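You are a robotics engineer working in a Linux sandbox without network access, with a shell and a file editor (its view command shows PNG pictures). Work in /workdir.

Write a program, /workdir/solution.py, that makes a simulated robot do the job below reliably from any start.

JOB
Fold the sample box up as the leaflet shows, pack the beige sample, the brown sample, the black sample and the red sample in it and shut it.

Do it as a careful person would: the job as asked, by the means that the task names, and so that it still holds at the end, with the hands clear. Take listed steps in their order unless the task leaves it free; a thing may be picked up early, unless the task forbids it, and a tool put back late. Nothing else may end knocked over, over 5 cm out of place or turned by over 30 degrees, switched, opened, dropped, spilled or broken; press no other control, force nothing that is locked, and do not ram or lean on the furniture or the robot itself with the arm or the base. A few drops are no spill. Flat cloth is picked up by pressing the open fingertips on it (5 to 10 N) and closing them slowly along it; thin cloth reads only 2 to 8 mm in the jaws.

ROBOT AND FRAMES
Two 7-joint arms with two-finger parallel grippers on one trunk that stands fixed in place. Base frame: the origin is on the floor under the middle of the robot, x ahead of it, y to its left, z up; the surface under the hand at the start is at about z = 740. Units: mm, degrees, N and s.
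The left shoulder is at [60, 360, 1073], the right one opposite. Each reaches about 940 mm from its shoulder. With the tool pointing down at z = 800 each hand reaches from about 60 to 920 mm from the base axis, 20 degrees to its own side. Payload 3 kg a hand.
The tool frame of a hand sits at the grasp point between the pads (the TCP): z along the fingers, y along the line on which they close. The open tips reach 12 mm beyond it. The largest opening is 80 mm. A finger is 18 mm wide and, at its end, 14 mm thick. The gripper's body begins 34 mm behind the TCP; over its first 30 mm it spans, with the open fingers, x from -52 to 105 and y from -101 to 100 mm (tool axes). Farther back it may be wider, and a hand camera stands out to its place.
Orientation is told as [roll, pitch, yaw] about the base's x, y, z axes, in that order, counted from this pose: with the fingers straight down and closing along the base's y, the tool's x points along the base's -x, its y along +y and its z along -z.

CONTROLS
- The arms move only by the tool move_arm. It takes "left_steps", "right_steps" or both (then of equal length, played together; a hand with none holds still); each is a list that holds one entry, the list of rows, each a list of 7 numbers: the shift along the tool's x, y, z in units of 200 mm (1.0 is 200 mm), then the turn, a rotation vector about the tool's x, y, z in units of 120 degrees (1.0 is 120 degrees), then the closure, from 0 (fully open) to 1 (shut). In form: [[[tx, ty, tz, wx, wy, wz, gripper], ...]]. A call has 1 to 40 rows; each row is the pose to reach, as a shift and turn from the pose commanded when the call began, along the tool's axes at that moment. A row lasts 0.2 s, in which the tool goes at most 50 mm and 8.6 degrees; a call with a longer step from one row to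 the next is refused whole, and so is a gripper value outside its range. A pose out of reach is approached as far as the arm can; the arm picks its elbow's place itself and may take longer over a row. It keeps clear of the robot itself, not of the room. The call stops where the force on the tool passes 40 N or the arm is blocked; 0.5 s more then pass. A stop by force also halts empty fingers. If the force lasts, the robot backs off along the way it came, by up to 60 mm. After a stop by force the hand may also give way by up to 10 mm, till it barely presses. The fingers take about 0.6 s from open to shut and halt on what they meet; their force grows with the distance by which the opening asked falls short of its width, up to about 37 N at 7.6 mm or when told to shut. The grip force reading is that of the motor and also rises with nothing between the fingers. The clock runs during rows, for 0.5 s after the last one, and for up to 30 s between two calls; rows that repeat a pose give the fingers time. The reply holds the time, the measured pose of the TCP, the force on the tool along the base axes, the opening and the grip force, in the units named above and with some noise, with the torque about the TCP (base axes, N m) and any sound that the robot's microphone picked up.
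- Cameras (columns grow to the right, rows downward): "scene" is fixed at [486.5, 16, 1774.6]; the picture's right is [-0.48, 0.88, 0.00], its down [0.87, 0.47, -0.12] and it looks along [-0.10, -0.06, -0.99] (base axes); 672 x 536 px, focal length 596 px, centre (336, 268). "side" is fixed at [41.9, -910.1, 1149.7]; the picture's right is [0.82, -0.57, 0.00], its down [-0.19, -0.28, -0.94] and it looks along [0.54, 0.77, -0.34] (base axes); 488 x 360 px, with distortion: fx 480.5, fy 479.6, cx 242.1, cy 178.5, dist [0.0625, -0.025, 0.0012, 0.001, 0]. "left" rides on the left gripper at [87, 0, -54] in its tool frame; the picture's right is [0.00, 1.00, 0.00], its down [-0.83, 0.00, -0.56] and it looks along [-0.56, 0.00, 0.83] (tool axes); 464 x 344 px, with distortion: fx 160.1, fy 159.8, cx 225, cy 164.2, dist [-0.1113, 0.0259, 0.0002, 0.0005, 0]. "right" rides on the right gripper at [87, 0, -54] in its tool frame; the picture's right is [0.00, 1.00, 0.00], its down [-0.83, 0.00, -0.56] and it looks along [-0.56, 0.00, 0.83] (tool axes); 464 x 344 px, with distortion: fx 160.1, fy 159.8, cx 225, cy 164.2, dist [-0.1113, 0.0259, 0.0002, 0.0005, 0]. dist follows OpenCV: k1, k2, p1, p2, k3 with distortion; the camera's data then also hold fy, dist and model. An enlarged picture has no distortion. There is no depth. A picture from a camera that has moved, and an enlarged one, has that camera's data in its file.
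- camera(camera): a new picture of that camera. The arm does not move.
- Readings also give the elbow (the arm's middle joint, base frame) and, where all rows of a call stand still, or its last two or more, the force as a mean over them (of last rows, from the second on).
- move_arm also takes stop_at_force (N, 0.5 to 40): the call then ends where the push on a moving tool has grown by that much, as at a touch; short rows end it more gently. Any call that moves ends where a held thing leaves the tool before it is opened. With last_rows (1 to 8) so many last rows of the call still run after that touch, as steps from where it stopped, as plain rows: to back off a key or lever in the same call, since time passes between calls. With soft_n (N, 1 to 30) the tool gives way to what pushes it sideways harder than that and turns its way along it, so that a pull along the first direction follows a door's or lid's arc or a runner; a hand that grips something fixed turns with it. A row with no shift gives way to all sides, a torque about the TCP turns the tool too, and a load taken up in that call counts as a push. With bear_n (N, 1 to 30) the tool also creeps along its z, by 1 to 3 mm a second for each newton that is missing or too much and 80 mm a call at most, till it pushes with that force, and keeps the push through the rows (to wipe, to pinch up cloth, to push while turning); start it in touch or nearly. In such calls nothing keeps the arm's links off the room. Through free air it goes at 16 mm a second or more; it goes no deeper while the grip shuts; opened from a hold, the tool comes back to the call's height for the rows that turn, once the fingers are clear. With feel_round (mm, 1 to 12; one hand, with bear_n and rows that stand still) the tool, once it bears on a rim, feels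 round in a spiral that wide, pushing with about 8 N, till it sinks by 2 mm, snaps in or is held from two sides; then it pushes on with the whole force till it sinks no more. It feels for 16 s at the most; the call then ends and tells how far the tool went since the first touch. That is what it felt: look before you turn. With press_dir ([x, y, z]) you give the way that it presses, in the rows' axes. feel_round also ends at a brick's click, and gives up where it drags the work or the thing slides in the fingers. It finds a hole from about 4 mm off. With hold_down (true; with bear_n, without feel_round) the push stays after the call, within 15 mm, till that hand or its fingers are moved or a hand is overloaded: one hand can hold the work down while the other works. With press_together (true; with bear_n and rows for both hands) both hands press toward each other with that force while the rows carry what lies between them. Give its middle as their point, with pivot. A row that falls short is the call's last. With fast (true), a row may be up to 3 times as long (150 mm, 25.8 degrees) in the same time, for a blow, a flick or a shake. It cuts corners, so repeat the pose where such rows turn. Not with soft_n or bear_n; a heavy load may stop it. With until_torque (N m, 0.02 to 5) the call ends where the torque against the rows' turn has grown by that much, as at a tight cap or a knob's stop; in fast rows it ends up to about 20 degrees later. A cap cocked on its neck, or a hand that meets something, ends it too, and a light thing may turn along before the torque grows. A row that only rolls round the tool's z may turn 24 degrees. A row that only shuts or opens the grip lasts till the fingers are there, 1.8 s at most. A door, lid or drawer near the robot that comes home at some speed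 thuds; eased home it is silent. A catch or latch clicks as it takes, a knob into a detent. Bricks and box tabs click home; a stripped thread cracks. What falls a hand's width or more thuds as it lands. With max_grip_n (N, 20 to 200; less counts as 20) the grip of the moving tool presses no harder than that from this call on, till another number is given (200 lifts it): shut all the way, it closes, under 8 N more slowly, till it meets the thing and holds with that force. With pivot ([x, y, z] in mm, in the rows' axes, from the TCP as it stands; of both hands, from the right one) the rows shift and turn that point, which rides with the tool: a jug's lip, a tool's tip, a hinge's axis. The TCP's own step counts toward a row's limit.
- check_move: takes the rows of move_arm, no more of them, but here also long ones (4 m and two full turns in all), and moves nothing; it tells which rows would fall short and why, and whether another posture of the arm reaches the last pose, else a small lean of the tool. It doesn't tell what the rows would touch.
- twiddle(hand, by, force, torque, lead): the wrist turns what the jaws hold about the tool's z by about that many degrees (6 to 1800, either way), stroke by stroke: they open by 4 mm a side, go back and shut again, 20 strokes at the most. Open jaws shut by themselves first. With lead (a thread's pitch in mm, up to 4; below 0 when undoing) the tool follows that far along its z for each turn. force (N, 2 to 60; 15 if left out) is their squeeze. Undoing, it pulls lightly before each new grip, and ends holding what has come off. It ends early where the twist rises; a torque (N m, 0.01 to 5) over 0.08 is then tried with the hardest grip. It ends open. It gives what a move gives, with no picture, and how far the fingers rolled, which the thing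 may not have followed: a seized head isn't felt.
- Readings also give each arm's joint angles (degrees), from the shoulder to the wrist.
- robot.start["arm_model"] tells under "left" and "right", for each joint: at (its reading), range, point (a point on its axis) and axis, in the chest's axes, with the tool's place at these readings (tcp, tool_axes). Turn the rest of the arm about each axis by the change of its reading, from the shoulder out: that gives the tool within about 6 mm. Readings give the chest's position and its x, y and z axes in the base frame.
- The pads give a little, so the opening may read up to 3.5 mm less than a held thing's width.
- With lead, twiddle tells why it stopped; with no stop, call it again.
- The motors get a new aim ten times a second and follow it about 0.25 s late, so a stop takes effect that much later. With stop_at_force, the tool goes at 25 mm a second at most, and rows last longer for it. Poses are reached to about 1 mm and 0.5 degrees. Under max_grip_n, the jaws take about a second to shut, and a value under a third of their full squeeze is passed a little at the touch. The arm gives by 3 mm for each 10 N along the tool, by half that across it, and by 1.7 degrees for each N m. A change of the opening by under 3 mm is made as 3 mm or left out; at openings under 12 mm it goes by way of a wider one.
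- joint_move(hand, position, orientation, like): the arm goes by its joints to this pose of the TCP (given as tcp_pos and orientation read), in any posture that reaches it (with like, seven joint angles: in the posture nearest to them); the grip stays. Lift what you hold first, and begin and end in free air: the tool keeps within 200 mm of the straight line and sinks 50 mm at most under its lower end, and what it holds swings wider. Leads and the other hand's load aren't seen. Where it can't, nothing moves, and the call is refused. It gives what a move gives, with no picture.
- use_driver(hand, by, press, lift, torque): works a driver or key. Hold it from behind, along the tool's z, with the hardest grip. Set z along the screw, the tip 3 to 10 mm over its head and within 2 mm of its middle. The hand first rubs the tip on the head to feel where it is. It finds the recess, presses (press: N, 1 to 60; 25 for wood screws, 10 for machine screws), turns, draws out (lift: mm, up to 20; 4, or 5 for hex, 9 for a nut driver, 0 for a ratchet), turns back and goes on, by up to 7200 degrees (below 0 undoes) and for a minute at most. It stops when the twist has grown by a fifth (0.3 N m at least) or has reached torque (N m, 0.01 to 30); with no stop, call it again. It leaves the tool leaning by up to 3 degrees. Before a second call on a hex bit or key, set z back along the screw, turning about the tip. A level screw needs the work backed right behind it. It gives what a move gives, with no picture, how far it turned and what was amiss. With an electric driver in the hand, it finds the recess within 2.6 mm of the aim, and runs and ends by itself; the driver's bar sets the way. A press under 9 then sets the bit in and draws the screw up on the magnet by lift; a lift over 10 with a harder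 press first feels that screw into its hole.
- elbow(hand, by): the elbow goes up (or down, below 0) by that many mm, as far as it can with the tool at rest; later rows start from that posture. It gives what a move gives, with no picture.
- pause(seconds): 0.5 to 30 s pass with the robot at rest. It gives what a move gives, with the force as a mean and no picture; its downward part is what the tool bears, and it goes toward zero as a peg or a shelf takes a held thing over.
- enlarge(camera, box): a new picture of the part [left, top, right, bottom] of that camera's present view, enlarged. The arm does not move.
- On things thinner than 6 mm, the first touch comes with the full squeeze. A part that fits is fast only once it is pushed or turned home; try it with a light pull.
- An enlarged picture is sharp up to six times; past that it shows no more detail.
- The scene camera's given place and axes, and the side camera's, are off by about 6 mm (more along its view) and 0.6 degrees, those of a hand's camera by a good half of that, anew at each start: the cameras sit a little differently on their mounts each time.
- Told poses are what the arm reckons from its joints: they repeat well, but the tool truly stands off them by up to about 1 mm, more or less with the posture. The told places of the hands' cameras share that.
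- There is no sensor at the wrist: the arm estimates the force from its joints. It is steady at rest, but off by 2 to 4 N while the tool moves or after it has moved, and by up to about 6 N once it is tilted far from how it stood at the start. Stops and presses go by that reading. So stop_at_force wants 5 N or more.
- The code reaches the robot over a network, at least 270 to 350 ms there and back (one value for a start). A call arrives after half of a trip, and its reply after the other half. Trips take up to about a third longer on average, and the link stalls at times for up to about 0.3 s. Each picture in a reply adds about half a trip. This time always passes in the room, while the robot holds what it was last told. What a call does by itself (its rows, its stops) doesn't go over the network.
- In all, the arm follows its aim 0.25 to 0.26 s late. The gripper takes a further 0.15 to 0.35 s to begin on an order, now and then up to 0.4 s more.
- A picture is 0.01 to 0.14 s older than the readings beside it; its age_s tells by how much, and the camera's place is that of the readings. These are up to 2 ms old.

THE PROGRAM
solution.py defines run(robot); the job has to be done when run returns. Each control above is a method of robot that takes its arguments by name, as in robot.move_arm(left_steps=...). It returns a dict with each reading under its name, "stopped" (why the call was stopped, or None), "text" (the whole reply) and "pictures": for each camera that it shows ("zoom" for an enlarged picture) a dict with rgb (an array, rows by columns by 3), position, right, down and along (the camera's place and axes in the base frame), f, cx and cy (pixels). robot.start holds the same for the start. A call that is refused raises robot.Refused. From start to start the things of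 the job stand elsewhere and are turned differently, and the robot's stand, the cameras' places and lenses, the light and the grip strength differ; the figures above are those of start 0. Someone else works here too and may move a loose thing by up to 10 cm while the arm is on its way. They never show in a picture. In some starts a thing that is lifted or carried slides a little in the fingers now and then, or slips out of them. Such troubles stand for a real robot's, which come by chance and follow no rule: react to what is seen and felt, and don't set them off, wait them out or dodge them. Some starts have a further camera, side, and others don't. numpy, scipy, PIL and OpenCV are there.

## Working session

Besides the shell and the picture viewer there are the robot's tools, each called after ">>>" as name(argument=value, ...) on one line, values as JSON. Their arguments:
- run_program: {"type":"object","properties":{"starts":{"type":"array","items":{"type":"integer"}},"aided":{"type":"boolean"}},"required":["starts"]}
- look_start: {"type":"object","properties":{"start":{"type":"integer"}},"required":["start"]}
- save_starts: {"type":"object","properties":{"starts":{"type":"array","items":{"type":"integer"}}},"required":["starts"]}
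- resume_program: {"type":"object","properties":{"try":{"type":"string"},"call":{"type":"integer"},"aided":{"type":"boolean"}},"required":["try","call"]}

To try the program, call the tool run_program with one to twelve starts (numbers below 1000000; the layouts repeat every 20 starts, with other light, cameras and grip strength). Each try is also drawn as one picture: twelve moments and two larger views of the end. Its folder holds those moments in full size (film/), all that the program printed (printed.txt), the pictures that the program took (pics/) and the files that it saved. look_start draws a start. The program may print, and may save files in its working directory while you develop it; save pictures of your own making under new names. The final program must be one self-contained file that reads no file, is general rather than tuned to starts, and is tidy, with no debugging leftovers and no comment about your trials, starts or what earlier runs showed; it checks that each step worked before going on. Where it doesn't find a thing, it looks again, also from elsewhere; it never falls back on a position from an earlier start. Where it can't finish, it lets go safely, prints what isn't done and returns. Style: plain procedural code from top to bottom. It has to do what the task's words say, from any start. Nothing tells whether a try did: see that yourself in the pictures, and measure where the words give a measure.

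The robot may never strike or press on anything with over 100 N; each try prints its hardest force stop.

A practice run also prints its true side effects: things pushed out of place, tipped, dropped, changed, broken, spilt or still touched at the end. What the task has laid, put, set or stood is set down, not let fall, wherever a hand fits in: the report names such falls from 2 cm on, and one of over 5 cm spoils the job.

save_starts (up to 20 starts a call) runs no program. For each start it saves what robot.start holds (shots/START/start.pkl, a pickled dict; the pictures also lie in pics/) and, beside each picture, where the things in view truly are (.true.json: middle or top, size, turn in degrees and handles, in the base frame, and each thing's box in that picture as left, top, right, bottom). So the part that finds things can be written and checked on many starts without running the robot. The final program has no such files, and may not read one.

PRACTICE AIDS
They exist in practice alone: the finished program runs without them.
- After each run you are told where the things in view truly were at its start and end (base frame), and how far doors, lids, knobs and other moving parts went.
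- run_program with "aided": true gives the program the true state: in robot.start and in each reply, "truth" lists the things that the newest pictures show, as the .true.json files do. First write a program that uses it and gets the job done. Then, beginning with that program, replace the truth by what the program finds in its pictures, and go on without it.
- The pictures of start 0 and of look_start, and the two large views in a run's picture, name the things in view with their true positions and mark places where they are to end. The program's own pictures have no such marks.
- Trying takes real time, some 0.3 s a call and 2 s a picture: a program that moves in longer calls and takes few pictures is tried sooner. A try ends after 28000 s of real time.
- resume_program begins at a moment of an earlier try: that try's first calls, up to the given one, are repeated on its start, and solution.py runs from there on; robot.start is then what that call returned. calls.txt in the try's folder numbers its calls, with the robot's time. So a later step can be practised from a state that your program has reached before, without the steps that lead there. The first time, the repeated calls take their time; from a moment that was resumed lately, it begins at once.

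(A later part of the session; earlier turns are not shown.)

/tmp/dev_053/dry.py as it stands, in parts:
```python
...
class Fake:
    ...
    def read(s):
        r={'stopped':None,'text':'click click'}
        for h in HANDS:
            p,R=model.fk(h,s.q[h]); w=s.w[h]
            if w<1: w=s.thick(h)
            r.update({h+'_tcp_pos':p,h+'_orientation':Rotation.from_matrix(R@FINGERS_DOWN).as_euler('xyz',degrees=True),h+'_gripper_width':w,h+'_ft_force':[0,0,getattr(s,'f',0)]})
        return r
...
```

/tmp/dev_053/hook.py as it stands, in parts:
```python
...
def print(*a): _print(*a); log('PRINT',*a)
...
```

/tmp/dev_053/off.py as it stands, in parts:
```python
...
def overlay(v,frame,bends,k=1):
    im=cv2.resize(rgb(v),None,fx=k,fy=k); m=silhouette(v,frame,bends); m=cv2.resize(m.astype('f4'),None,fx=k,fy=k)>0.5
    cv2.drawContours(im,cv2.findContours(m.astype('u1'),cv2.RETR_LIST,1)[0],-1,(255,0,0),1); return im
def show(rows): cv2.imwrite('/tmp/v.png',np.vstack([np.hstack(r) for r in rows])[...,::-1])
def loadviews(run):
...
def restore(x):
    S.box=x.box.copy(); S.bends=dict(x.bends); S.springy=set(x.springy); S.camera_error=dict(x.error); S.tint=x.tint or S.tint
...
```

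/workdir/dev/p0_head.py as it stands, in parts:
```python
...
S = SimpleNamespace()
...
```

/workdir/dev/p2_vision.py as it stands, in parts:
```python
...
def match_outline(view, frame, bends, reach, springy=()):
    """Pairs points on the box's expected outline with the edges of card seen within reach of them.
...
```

```bash
cd /workdir && cat dev/p2b_things.py; cat dev/hook.py; cat dev/off.py; cat /tmp/v1.py; cat /tmp/ed.py; cat dev/build.sh
```

```text
# ---------------------------------------------------------------- finding the samples and the free table

# Each sample's top against the table: its log brightness, the root of its redness, and the spread of that.
LOOKS = {"beige": (0.2, 0.33, 0.07), "brown": (-0.45, 0.44, 0.08), "black": (-0.5, 0.11, 0.1), "red": (-0.45, 0.85, 0.17)}
WAYS = [(axis, way) for axis in (0, 1) for way in (1, -1)]


def band(image, axis, first, last):
    """Each pixel's mean over the pixels from first to last steps further along an axis."""
    steps = np.arange(-np.ceil(max(abs(first), abs(last))), np.ceil(max(abs(first), abs(last))) + 1)
    kernel = np.clip(np.minimum(steps - min(first, last), max(first, last) - steps) + 1, 0, 1)
    kernel = (kernel / kernel.sum()).astype(np.float32)
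    return cv2.filter2D(image, -1, kernel[:, None] if axis == 0 else kernel[None], borderType=cv2.BORDER_CONSTANT)


def outer_edges(view, ticks, frame):
    """For each way out of a block that stands square to the frame: where its outline may run, and where
    the view can tell.  A side that faces the camera ends at its foot, any other at its top."""
    eye, slopes, valid = within(view.position, frame), [], []
    for height in (0.5, SAMPLE[2] - 0.5):
        pixels = project(view, place(grid(ticks, ticks, height), frame))
        colour = pick(view.colour, pixels)
        slopes.append([np.sqrt(cv2.Sobel(colour, -1, axis, 1 - axis) ** 2 @ np.ones(3, np.float32)) / 8
                       for axis in (0, 1)])
        valid.append(pick(view.valid, pixels))
    edges = {}
    for axis, way in WAYS:
        facing = np.expand_dims(way * (eye[axis] - ticks) > 0, 1 - axis)
        slope, seen = np.where(facing, slopes[0][axis], slopes[1][axis]), np.where(facing, *valid)
        beyond = band(slope, axis, 3 * way, 6 * way)
        crest = slope / (cv2.dilate(slope, np.ones((5, 1) if axis == 0 else (1, 5))) + 1e-4)
        sharp = np.clip((slope - beyond - 0.01) / (beyond + 0.025), 0, 1) * crest ** 2 * seen
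        edges[axis, way] = 1.5 * band(sharp, axis, -0.8, 0.8), seen
    return edges


def find_samples(views, middle, span, step):
    """Blocks of a sample's size within span of middle, the most likely first."""
    ticks = np.arange(-int(span / step), int(span / step) + 1) * step
    found = []
    for yaw in np.arange(0, 90, 2.5 * step):
        frame = (*middle, yaw)
        edges = [outer_edges(view, ticks, frame) for view in views]
        edges = {key: sum(e[key][0] for e in edges) / np.maximum(sum(e[key][1] for e in edges), 1) for key in WAYS}
        for size, quarter in ((SAMPLE[:2], 0), (SAMPLE[1::-1], 90)):
            score = 1
            for axis, way in WAYS:
                run, out = 0.42 * size[1 - axis] / step, way * (size[axis] / 2 - 0.7) / step
                score = score * band(band(edges[axis, way], 1 - axis, -run, run), axis, out, out)
            for i, j in np.argwhere((score == cv2.dilate(score, np.ones((15, 15)))) & (score > 0.02)):
                found.append((score[i, j], np.array([*place([ticks[i], ticks[j], 0], frame)[:2], yaw + quarter])))
    samples = []
    for score, frame in sorted(found, key=lambda item: -item[0]):
        if all(np.linalg.norm(frame[:2] - other.frame[:2]) > 40 for other in samples):
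            samples.append(SimpleNamespace(frame=frame, score=score, colour=top_colour(views, frame)))
    return samples


def top_colour(views, frame):
    """Brightness, redness and warmth of a sample's top, against the table's."""
    top = place(grid(np.linspace(-27, 27, 10), np.linspace(-17, 17, 7), SAMPLE[2]), frame)
    around = place(grid(np.linspace(-80, 80, 12), np.linspace(-70, 70, 12)), frame)
    found = []
    for view in views:
        colours = [pick(view.colour, project(view, points))[pick(view.valid, project(view, points)) > 0.99]
                   for points in (top, around)]
        if len(colours[0]) > top[..., 0].size / 2:
            found.append([np.percentile(colours[0][:, 1], 30) - np.median(colours[1][:, 1]),
                          *(np.median(chroma(colours[0]), 0) - S.tint[view.hand])])
    return np.mean(found, 0) if found else np.zeros(3)


CELL = 4.0
MAP = grid(np.arange(150, 1050, CELL), np.arange(-750, 600, CELL), TABLE)


def disc(radius):
    return cv2.getStructuringElement(cv2.MORPH_ELLIPSE, (2 * int(radius / CELL) + 1,) * 2)


def map_table(views):
    """Finds the table top as the smooth stretch of its tint round the blank, and the leaflet as the
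    large gap in that stretch."""
    blank = np.zeros(MAP.shape[:2], np.uint8)
    for name, (axes, origin) in list(panel_frames(S.box, {}).items())[1:]:
        paint(blank, (CORNERS[name] @ axes.T + origin - MAP[0, 0])[:, 1::-1] / CELL)
    blank, bare = cv2.dilate(blank, disc(24)), np.zeros_like(blank)
    for view in views:
        colour = cv2.GaussianBlur(view.colour, (0, 0), 1)
        slope = np.hypot(cv2.Sobel(colour, -1, 1, 0), cv2.Sobel(colour, -1, 0, 1)).max(2) / 8
        plain = (slope < 0.04) & (np.abs(cv2.blur(chroma(colour), (3, 3)) - S.tint[view.hand]) < [0.055, 0.08]).all(2)
        plain = (pick(plain * view.valid, project(view, MAP)) > 0.5).astype(np.uint8)
        count, labels, stats, _ = cv2.connectedComponentsWithStats(cv2.morphologyEx(plain, cv2.MORPH_OPEN, disc(8)))
        for label in range(1, count):
            if stats[label, cv2.CC_STAT_AREA] * CELL ** 2 > 150 ** 2 and blank[labels == label].any():
                bare[labels == label] = 1
    if not bare.any():
        raise GiveUp("the table top was not found")
    top = np.zeros_like(bare)
    paint(top, np.argwhere(cv2.morphologyEx(bare, cv2.MORPH_OPEN, disc(24)))[:, ::-1])
    hidden = cv2.morphologyEx(top & ~(bare | blank) & 1, cv2.MORPH_OPEN, disc(16))
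    _, labels, stats, _ = cv2.connectedComponentsWithStats(hidden)
    behind = MAP[..., 0] > S.box[0] + 100
    sizes = np.bincount(labels[behind & (labels > 0)], minlength=1)
    leaflet = (labels == sizes.argmax()) & (labels > 0)
    S.to_edge = cv2.distanceTransform(top, cv2.DIST_L2, 5) * CELL
    S.to_leaflet = cv2.distanceTransform((~leaflet).astype(np.uint8), cv2.DIST_L2, 5) * CELL


def room(distances, points):
    """Looks points of the base frame up in one of the table's distance maps."""
    cells = np.round((np.asarray(points)[..., :2] - MAP[0, 0, :2]) / CELL).astype(int)
    cells = np.clip(cells, 0, np.array(distances.shape) - 1)
    return distances[cells[..., 0], cells[..., 1]]


def see_samples(views, middle, span, step):
    """Notes where the samples that aren't packed yet lie, as far as the views show; returns their colours."""
    found = [sample for sample in find_samples(views, middle, span, step)
             if sample.score > 0.15 and room(S.to_edge, sample.frame) > 0 and room(S.to_leaflet, sample.frame) > 0]
    wanted = [colour for colour in COLOURS if colour not in S.packed]
    costs = np.full((len(wanted), len(found) + len(wanted)), 12.0)
    for i, colour in enumerate(wanted):
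        brightness, redness, spread = LOOKS[colour]
        for j, sample in enumerate(found):
            moved = np.linalg.norm(sample.frame[:2] - S.samples[colour][:2]) if colour in S.samples else 0
            costs[i, j] = (((sample.colour[0] - brightness) / 0.35) ** 2 + min(moved / 30, 2) + 0.8 / sample.score
                           + ((np.sqrt(max(sample.colour[1], 0)) - redness) / spread) ** 2 - 2)
            if any(np.linalg.norm(sample.frame[:2] - S.samples[other][:2]) < 20 for other in S.packed):
                costs[i, j] = 99
    seen = {wanted[i]: found[j].frame for i, j in zip(*linear_sum_assignment(costs)) if j < len(found)}
    S.samples.update(seen)
    return set(seen)
# ======== development hook (not part of the final program)
import pickle,sys,gzip,base64,traceback,re
np.set_printoptions(precision=1,suppress=True,linewidth=250)
D=SimpleNamespace(n=0,truth={},things=[],views=0,last=None,saw=set())
NM={'side+':'left side','side-':'right side','front ear+':'left front ear','front ear-':'right front ear','back ear+':'left back ear','back ear-':'right back ear','front wall':'front wall','wall top':'wall top','inner wall':'inner wall','back wall':'back wall','lid':'lid','flap':'lid flap','wing+':'left lid wing','wing-':'right lid wing'}
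SH={'side+':'sF','side-':'sN','front ear+':'efF','front ear-':'efN','back ear+':'ebF','back ear-':'ebN','front wall':'fw','wall top':'top','inner wall':'in','back wall':'bw','lid':'lid','flap':'flap','wing+':'wF','wing-':'wN'}
def log(*a):
    with open('log.txt','a') as f: f.write(re.sub(r' +',' ',' '.join(map(str,a))).replace('[ ','[')+'\n')
_print=print
def print(*a): _print(*a); log('PRINT',*a)
def tb(k): return D.truth.get('sample box '+NM[k],{}).get('now')
def truebox():
    b=D.truth.get('sample box')
    if b is None: return None
    fr=np.array([*b['centre'][:2],wrap(b['yaw']-180)]); A=[(0,0)]; B=[b['centre'][:2]]
    flat=lambda *ks: all(abs(tb(k) or 0)<1 for k in ks)
    P={'side+':(86.6,0),'side-':(-86.6,0),'front wall':(0,81.6),'back wall':(0,-81.6)}
    if flat('back wall'): P['lid']=(0,-128.6)
    if flat('back wall','lid'): P['flap']=(0,-281.7)
    if flat('front wall'): P['wall top']=(0,128.5)
    for k,p in P.items():
        t=D.truth.get('sample box '+NM[k])
        if t and t['name'] in D.saw: A.append(p); B.append(t['pivot'][:2])
    if len(A)<4 or 'sample box' not in D.saw: return fr
    A,B=np.array(A,float),np.array(B,float); a,b=A-A.mean(0),B-B.mean(0); th=np.degrees(np.arctan2((a[:,0]*b[:,1]-a[:,1]*b[:,0]).sum(),(a*b).sum()))
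    return np.r_[B.mean(0)-turn(UP,th)[:2,:2]@A.mean(0),th]
class Proxy:
    def __init__(s,r): s.r=r; s.start=r.start; s.Refused=r.Refused; s.note(r.start)
    def note(s,r):
        if r.get('truth'):
            D.things=r['truth']; D.saw={t['name'] for t in D.things}
            for t in r['truth']: D.truth[t['name']]=t
    def __getattr__(s,name):
        def call(**kw):
            st=[f for f in traceback.extract_stack()[:-1] if f.name not in('move','play','move_both','feel','settle','set_opening','look','swing','wait','<lambda>','lower','carry','push_through')][-1]
            try: r=getattr(s.r,name)(**kw)
            except s.Refused as e: log('REFUSED',name,st.name,e); raise
            D.n+=1; s.note(r)
            if name=='camera': D.last=r['pictures'][kw['camera']]; return r
            hs=[h for h in HANDS if h+'_steps' in kw or kw.get('hand')==h]
            o=f"[{D.n}] {st.name}:{st.lineno}{'' if name=='move_arm' else ' '+name[:5]} {r.get('clock')}"; Rz=turn(UP,S.box[2])
            for h in hs:
                p,R,w=measured(h,r); o+=f" {h[0].upper()}{within(p+12*R[:,2],S.box)} F{np.round(np.array(r[h+'_ft_force'])@Rz).astype(int)} w{w}"
                if name=='joint_move': o+=f" q{np.round(r[h+'_joint angles']).astype(int)}"
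            for h in HANDS:
                if h not in hs and (h in S.holds or not hs): o+=f" {h[0]}F{np.round(np.array(r[h+'_ft_force'])@Rz).astype(int)}"
            A={k:tb(k) for k in NM if tb(k) is not None}; old=getattr(D,'A',{})
            o+=' | '+' '.join(f'{SH[k]}={v:.0f}' for k,v in A.items() if abs(v-old.get(k,0))>1.5); D.A={k:v if abs(v-old.get(k,0))>1.5 else old.get(k,0) for k,v in A.items()}
            t=truebox()
            if t is not None and 'sample box' in D.saw and np.abs(t-S.box).max()>1.5: o+=f' box{t-S.box}'
            extra=[l for l in r['text'].split('\n') if not l.startswith(('clock','left_','right_','chest','left joints','right joints','stops so far')) and l!=r['stopped'] and 'its own' not in l]
            sp=re.sub(r'stopped in row |the force on the tool |; the comm.*|\(the read.*?\)','',r['stopped'] or '').replace('changed by as much as was asked','touch')
            log(o,('| '+sp) if sp else '',*extra)
            with open('joints.txt','a') as f: f.write(' '.join(map(str,[D.n]+[v for h in HANDS for k in ('_tcp_pos','_orientation','_joint angles','_elbow') for v in r[h+k]]))+'\n')
            return r
        return call
_look,_locate,_see,_fit=look,locate,see_samples,fit_box
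def look(hand):
    v=_look(hand)
    with open('views.pkl','ab') as f: pickle.dump(dict(n=D.n,hand=hand,picture=D.last,reading={k:x for k,x in S.reading.items() if k not in('pictures','truth','text')},box=S.box.copy(),bends=dict(S.bends),springy=set(S.springy),error=dict(S.camera_error),tint=getattr(S,'tint',None),things=D.things,true=truebox(),true_bends={k:tb(k) for k in NM},by=traceback.extract_stack()[-3].name),f)
    return v
def fit_box(*a,**k):
    f=_fit(*a,**k); D.fits.append(f); return f
D.fits=[]
def locate(hand):
    D.fits=[]
    try: return _locate(hand)
    finally:
        t=truebox(); log(f'[{D.n}] LOC {hand[0]} {S.box} err',None if t is None else S.box-t,*[f'hits {f.hits} {f.share:.2f}' for f in D.fits])
_lb,_so=likeliest_bend,still_out
def likeliest_bend(v,n,a):
    r=_lb(v,n,a); log(f'BEND {n} {r} true {tb(n)}'); return r
def still_out(v,n,*a):
    r=_so(v,n,*a)
    if r: log(f'OUT {n} true {tb(n)}')
    return r
def see_samples(*a):
    r=_see(*a); T=[t for t in D.things if t['name']=='sample']; o=[]
    for c in sorted(r):
        f=S.samples[c]; t=min(T,key=lambda t:np.linalg.norm(t['centre'][:2]-f[:2])) if T else None
        o.append(f'{c}{np.round(f).astype(int)}'+(f" e{np.r_[f[:2]-t['centre'][:2],wrap(f[2]-t['yaw'],-90,180)]}" if t and np.linalg.norm(t['centre'][:2]-f[:2])<40 else ''))
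    log(f'[{D.n}] SEE',*o); return r
def staged(i,step):
    def go():
        log(f'==== stage {i} call {D.n}'); pickle.dump({k:v for k,v in vars(S).items() if k not in('robot','reading')},open(f'state{i}.pkl','wb'))
        if FIRST<=i<=LAST: step()
        if i==0 and FIRST==0: log('work',S.work,'cam',*[np.array2string(S.camera_error[h],precision=2) for h in HANDS])
        if i==LAST: raise StopIteration
    return go
STEPS=[(n,staged(i,s)) for i,(n,s) in enumerate(STEPS)]
_begin,_run=begin,run
def begin(robot):
    _begin(robot)
    if STATE: vars(S).update(pickle.loads(gzip.decompress(base64.b64decode(STATE))))
    for h,sp in S.holds.items(): S.holds[h]=[o for o in (ON_FRONT,ON_BACK,ON_LID,ON_LID_END) if o.point[1]==(sp.y if hasattr(sp,'y') else sp.point[1])][0]
def run(robot):
    try: _run(Proxy(robot))
    except StopIteration: pickle.dump({k:v for k,v in vars(S).items() if k not in('robot','reading')},open(f'state{LAST+1}.pkl','wb')); log(f'==== stage {LAST+1} call {D.n}')
    except Exception: log(traceback.format_exc()); raise
# offline helpers
import pickle,json,glob,time,sys
exec(''.join(open(f'/workdir/dev/{n}.py').read() for n in ('p0_head','p1_motion','p2_vision','p2b_things')))
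np.set_printoptions(precision=2,suppress=True,linewidth=200)
def reading(poses):
    r={}
    for h,(p,R,w) in poses.items(): r.update({h+'_tcp_pos':p,h+'_orientation':Rotation.from_matrix(R@FINGERS_DOWN).as_euler('xyz',degrees=True),h+'_gripper_width':w})
    return r
def load45(s):
    D=pickle.load(open(f'/workdir/runs/045_start{s}/data.pkl','rb')); V=[]
    S.camera_error={h:np.zeros(6) for h in HANDS}
    for i,d in enumerate(D):
        P={'right':(np.array([480,-420,1050.]),FINGERS_DOWN,80)}
        if d[0]=='survey': o=D[i^1]; P[o[1]]=o[3]+(o[4],)
        P[d[1]]=d[3]+(d[4],); v=make_view(d[1],d[2],reading(P)); v.tag=d[0]; v.truth=d[5]; v.pose=P[d[1]]; V.append(v)
    S.tint={h:table_tint([v for v in V[:4] if v.hand==h]) for h in HANDS}
    T=[]
    for d in D:
        for t in d[5]:
            if not any(t['name']==u['name'] and t.get('centre')==u.get('centre') for u in T): T.append(t)
    return V,T
def rgb(v): return (np.clip(np.exp(v.colour)-8,0,255)*(0.5+0.5*v.valid[...,None])).astype('u1')
def overlay(v,frame,bends,k=1):
    im=cv2.resize(rgb(v),None,fx=k,fy=k); m=silhouette(v,frame,bends); m=cv2.resize(m.astype('f4'),None,fx=k,fy=k)>0.5
    cv2.drawContours(im,cv2.findContours(m.astype('u1'),cv2.RETR_LIST,1)[0],-1,(255,0,0),1); return im
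def show(rows): cv2.imwrite('/tmp/v.png',np.vstack([np.hstack(r) for r in rows])[...,::-1])
def loadviews(run):
    d=sorted(glob.glob(f'/workdir/runs/{run}*'))[0]; V=[]
    with open(d+'/views.pkl','rb') as f:
        while True:
            try: V.append(SimpleNamespace(**pickle.load(f)))
            except EOFError: break
    for x in V:
        S.camera_error=dict(x.error); x.view=make_view(x.hand,x.picture,x.reading)
    S.tint=V[-1].tint
    return V
def restore(x):
    S.box=x.box.copy(); S.bends=dict(x.bends); S.springy=set(x.springy); S.camera_error=dict(x.error); S.tint=x.tint or S.tint
def calib_true(V,hand):
    """camera error from flat views with the true box place"""
    X=[x for x in V if x.hand==hand and x.true is not None and all(abs(b or 0)<2 for b in x.true_bends.values())]
    e=np.zeros(6)
    for reach in (12,7,4,2,2):
        S.camera_error[hand]=e; M=[match_outline(x.view,x.true,{},reach)[0] for x in X]
        def miss(e):
            r=[e/np.array([4,4,4,.4,.4,.4])*0.3]
            for x,m in zip(X,M):
                if not m: continue
                fr=panel_frames(x.true,{}); P=np.vstack([p@fr[n][0].T+fr[n][1] for n,p,_,_ in m]); seen,out=(np.vstack([a[k] for a in m]) for k in (2,3))
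                r.append(((project(x.view,P,e)-seen)*out).sum(1))
            return np.concatenate(r)
        e=least_squares(miss,e,loss='cauchy',f_scale=reach/4).x
    r=miss(e)[6:]; return e,len(r),np.median(np.abs(r)),np.median(r)
exec(open('/workdir/dev/off.py').read())
V=loadviews('053_start7')
S.to_edge=pickle.load(open('/workdir/runs/053_start7/state6.pkl','rb'))['to_edge']
X=[x for x in V if x.n in (68,73)]
rows=[]
for x in X:
    restore(x); f=fit_box([x.view],x.true); print(f.frame-x.true,f.hits,f.expected)
    im=cv2.resize(rgb(x.view),None,fx=2,fy=2)
    m,e=match_outline(x.view,f.frame,S.bends,2)
    fr=panel_frames(f.frame,S.bends)
    for n,p,seen,out in m:
        px=project(x.view,p@fr[n][0].T+fr[n][1]); r=((px-seen)*out).sum(1)
        for a,b in zip(seen,r): cv2.circle(im,tuple((a*2).astype(int)),2,(0,255,0) if abs(b)<1.2 else (255,0,0),-1)
    rows.append([im,cv2.resize(np.repeat(np.clip(x.view.warmth*250+100,0,255).astype('u1')[...,None],3,2),None,fx=1,fy=2)])
show(rows)
def sub(p, *pairs):
    p='/workdir/dev/'+p; s=open(p).read()
    for a,b in zip(pairs[::2],pairs[1::2]):
        assert s.count(a)==1,(s.count(a),a)
        s=s.replace(a,b)
    open(p,'w').write(s)
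#!/bin/bash
# build.sh            -> final solution.py
# build.sh dev [first last [state.pkl]] -> with the logging hook
cd /workdir; cat dev/p0_head.py dev/p1_motion.py dev/p2_vision.py dev/p2b_things.py dev/p3_job.py > /tmp/main.py
if [ "$1" = dev ]; then
  (cat /tmp/main.py; echo "FIRST,LAST=${2:-0},${3:-99}"; if [ -n "$4" ]; then echo "STATE='$(gzip -c $4 | base64 -w0)'"; else echo "STATE=None"; fi; cat dev/hook.py $5) > solution.py
else cp /tmp/main.py solution.py; fi
python3 -m py_compile solution.py && wc -l solution.py
```

```bash
cd /workdir && cat > /tmp/v2.py <<'E'
exec(open('/workdir/dev/off.py').read())
rows=[]
for run in ('056_start2','056_start15'):
    V=loadviews(run)
    S.to_edge=pickle.load(open(f'/workdir/runs/{run}/state6.pkl','rb'))['to_edge']
    X=[x for x in V if x.hand=='right' and x.by in('watch_tray','set_in_slot')]
    print([(x.n,x.by) for x in X])
    row=[]
    for x in (X[0],X[1],X[5]):
        restore(x); b={k:v for k,v in x.true_bends.items() if v is not None}
        im=overlay(x.view,x.true,{**S.bends,**b},2)
        m,e=match_outline(x.view,x.true,S.bends,2.5,S.springy)
        for n,p,seen,out in m:
            for a in seen: cv2.circle(im,tuple((a*2).astype(int)),2,(0,255,0),-1)
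        row.append(im[:,200:800])
    rows.append(row)
show(rows)
E
python3 /tmp/v2.py; grep -n "LOC\|BEND\|PRINT\|====" runs/056_start2/log.txt | sed -n '/stage 5/,$p' | cut -c1-150
```

```text
[]
288:==== stage 5 call 288
294:[294] LOC r [566.5 -24.2 -2. ] err [1.7 0.4 0.2] hits 89 0.86
307:[307] LOC l [561.6 -24.2 -1.9] err [-2.1 0.2 0.4] hits 145 1.00
308:BEND back wall 30.0 true 37.0
309:==== stage 6 call 307
312:[310] LOC r [561.2 -33.3 -2.3] err [-2.5 -8.9 0. ] hits 72 0.82
323:[321] LOC r [560.7 -34.2 -2.4] err [-3.3 -10.2 -0.4] hits 47 0.73 hits 48 0.74
329:[327] LOC r [560.6 -33.9 -1.6] err [-3. -9.5 0.8] hits 56 0.79 hits 68 0.82
341:[339] LOC r [560.6 -32.6 -2.3] err [-3.1 -8.2 0. ] hits 27 0.61 hits 26 0.60
347:[345] LOC r [560.6 -32.6 -2.3] err [-3.1 -8.2 0. ] hits 18 0.53 hits 9 0.50
348:PRINT pack the black sample: the box was not seen clearly
357:[355] LOC r [561.2 -32.4 -3. ] err [-2.4 -8. -0.6] hits 65 0.80
369:[367] LOC r [561.3 -30.8 -2.7] err [-2.7 -6.8 -0.7] hits 58 0.78 hits 59 0.79
375:[373] LOC r [561.2 -33.2 -2.4] err [-2.4 -8.8 0. ] hits 46 0.73 hits 52 0.80
387:[385] LOC r [561.2 -29.7 -3.4] err [-2.5 -5.4 -1.1] hits 83 0.84
409:PRINT pack the red sample: the sample finds no room in the box
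415:[412] LOC r [568.1 -34.1 -2.9] err [5.1 -9.1 -0.9] hits 71 0.81
426:[423] LOC r [560.7 -31.9 -3.5] err [-2.7 -7.3 -1.1] hits 62 0.79 hits 62 0.81
448:PRINT pack the red sample: the sample finds no room in the box
454:[450] LOC r [567.1 -34.8 -2. ] err [5.1 -9.8 1. ] hits 64 0.81
465:[461] LOC r [567.6 -32.7 -2.2] err [5.2 -7.3 0.2] hits 55 0.79 hits 62 0.81
471:==== stage 7 call 466
475:[470] LOC l [560.7 -25.5 -2.2] err [-1.7 -0.1 0.2] hits 140 0.99
482:PRINT shut the lid: stopped in row 6 (right hand): the force on the tool passed its limit at 45 N (the readings are from after the stop); the comm
488:[482] LOC l [563.4 -16.4 -1.9] err [-2. -0. 0.5] hits 125 0.87
507:[501] LOC l [565.4 -7.2 -1.8] err [-1.6 -1.2 0.2] hits 91 1.00
508:BEND lid 88.0 true 91.7
509:PRINT The box is folded, packed and shut.Traceback (most recent call last):
  File "/tmp/v2.py", line 9, in <module>
    for x in (X[0],X[1],X[5]):
              ~^^^
IndexError: list index out of range
```

View /tmp/v.png

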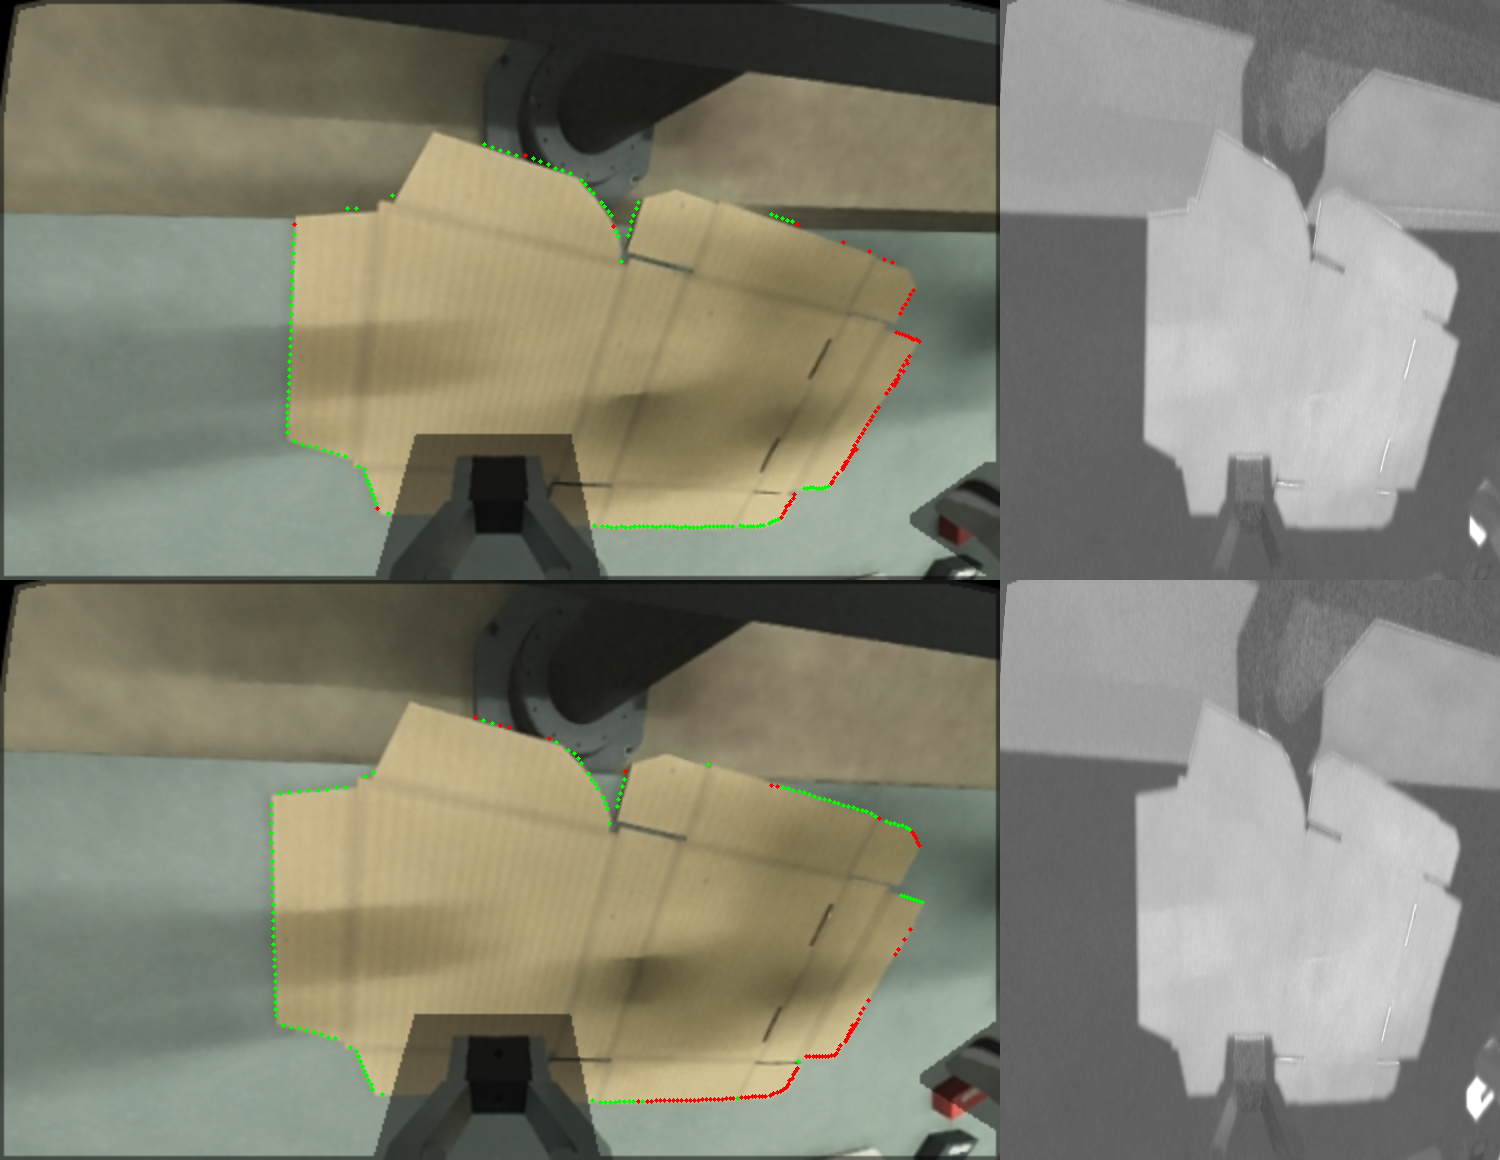

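```bash
cd /workdir && cat > /tmp/v2.py <<'E'
exec(open('/workdir/dev/off.py').read())
rows=[]
for run in ('056_start2','056_start15'):
    V=loadviews(run)
    S.to_edge=pickle.load(open(f'/workdir/runs/{run}/state6.pkl','rb'))['to_edge']
    X=[x for x in V if x.hand=='right' and x.bends['back wall']]
    print([(x.n,x.by) for x in X])
    row=[]
    for x in (X[0],X[1],X[5]):
        restore(x); b={k:v for k,v in x.true_bends.items() if v is not None}
        im=overlay(x.view,x.true,{**S.bends,**b},2)
        m,e=match_outline(x.view,x.true,S.bends,2.5,S.springy)
        for n,p,seen,out in m:
            for a in seen: cv2.circle(im,tuple((a*2).astype(int)),2,(0,255,0),-1)
        row.append(im[:,200:800])
    rows.append(row)
show(rows)
E
python3 /tmp/v2.py
```

```text
[(310, 'locate'), (321, 'locate'), (327, 'locate'), (339, 'locate'), (345, 'locate'), (355, 'locate'), (367, 'locate'), (373, 'locate'), (385, 'locate'), (412, 'locate'), (423, 'locate'), (450, 'locate'), (461, 'locate')]
[(339, 'locate'), (350, 'locate'), (356, 'locate'), (368, 'locate'), (374, 'locate'), (384, 'locate'), (396, 'locate'), (403, 'locate'), (415, 'locate')]
```

View /tmp/v.png

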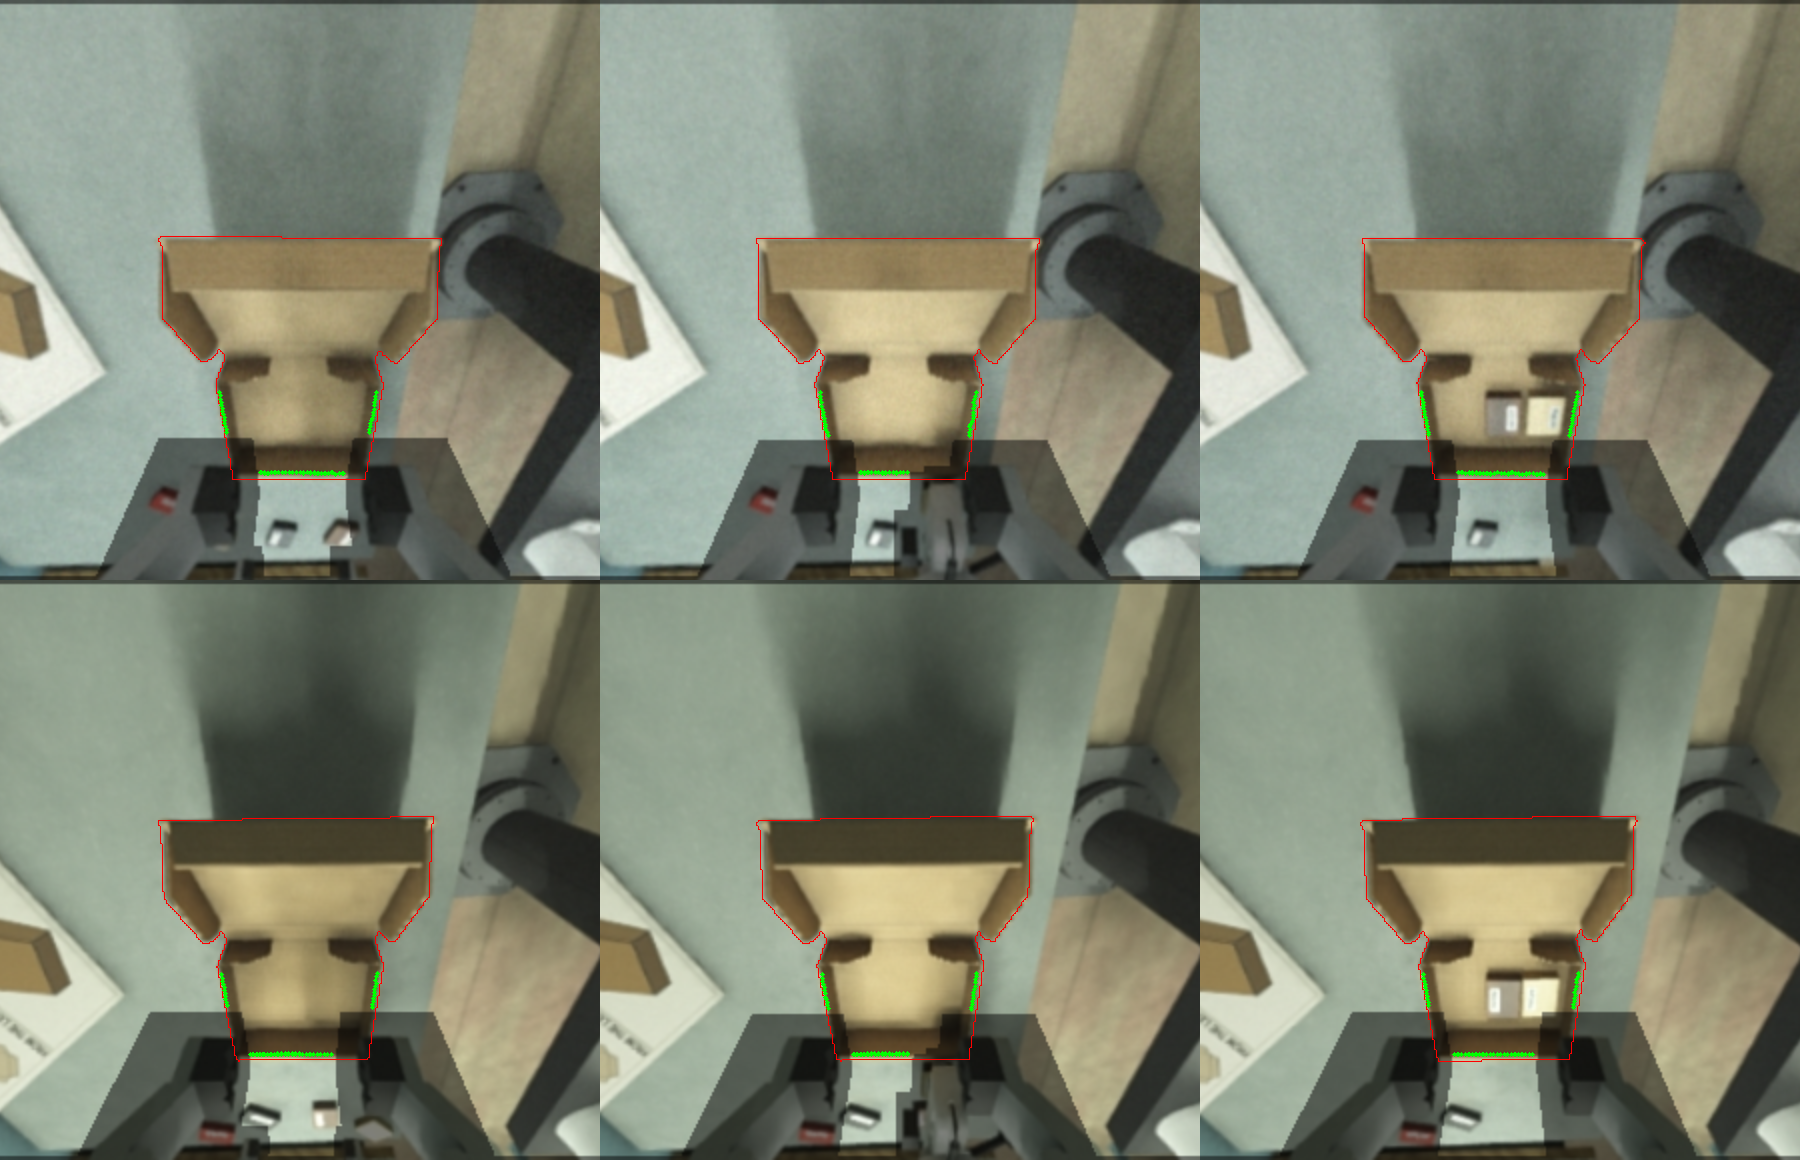

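```bash
cd /workdir; for r in 053_start4 053_start7 053_start13 052_start19; do echo $r; sed -n '/stage 6/,/stage 7/p' runs/$r/log.txt | grep "LOC\|PRINT" | cut -c1-120; done
```

```text
053_start4
[322] LOC l [528.6 -18.8 0.7] err [2.2 1.6 -0.3] hits 78 0.93
[338] LOC l [526. -18.2 0.9] err [-0.4 2.2 -0.1] hits 69 0.78
[354] LOC l [513. -18.7 1. ] err [-13.4 1.7 -0. ] hits 52 0.81
PRINT pack the black sample: the sample finds no room in the box
[388] LOC l [513. -18.3 1. ] err [-13.4 2.1 -0. ] hits 50 0.77
PRINT pack the black sample: the sample finds no room in the box
[421] LOC l [513. -18.5 1. ] err [-13.4 2.1 0. ] hits 48 0.76
[447] LOC l [513. -18.5 1. ] err [-13.4 2.1 0. ] hits 0 0.00 hits 22 0.26
PRINT pack the red sample: the box was not seen clearly
[469] LOC l [527.7 -19.7 0.9] err [1.3 0.9 -0.2] hits 24 0.44 hits 23 0.27
PRINT pack the red sample: the box was not seen clearly
[491] LOC l [527.5 -20. 0.9] err [1.1 0.6 -0.1] hits 24 0.44 hits 23 0.27
PRINT pack the red sample: the box was not seen clearly
[513] LOC l [528.8 -19.7 -0. ] err [2.4 0.9 -1.1] hits 26 0.47 hits 23 0.28
053_start7
[311] LOC l [443.2 -23.9 -2.7] err [0.6 -1.1 -0.1] hits 88 0.98
[327] LOC l [441.4 -23.1 -2.9] err [-1.2 -0.3 -0.3] hits 77 0.82
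[343] LOC l [441.4 -22.9 -3.1] err [-1.2 -0.1 -0.5] hits 50 0.77
[359] LOC l [442.1 -22.9 -4. ] err [-0.5 -0.1 -1.4] hits 30 0.55 hits 32 0.38
053_start13
[306] LOC l [448. -23.2 -0.9] err [2.4 0.4 -0.6] hits 95 0.93
[322] LOC l [446. -22.3 -0.6] err [0.4 1.3 -0.3] hits 70 0.78
[338] LOC l [446. -22.4 -0.8] err [0.4 1.2 -0.5] hits 46 0.75
[354] LOC l [444.4 -22.4 0.3] err [-1.2 1.2 0.7] hits 26 0.50 hits 17 0.21
052_start19
[351] LOC l [652. -22.4 -1.8] err [0.6 -0. -0.1] hits 64 0.81
[367] LOC l [650.5 -22.1 -1.7] err [-0.9 0.3 -0. ] hits 76 0.85
[391] LOC l [655.4 -22.5 -1.8] err [4. -0.1 -0.1] hits 47 0.78
[407] LOC l [650.6 -22.4 -2.4] err [-0.8 -0. -0.8] hits 31 0.61 hits 28 0.34
```

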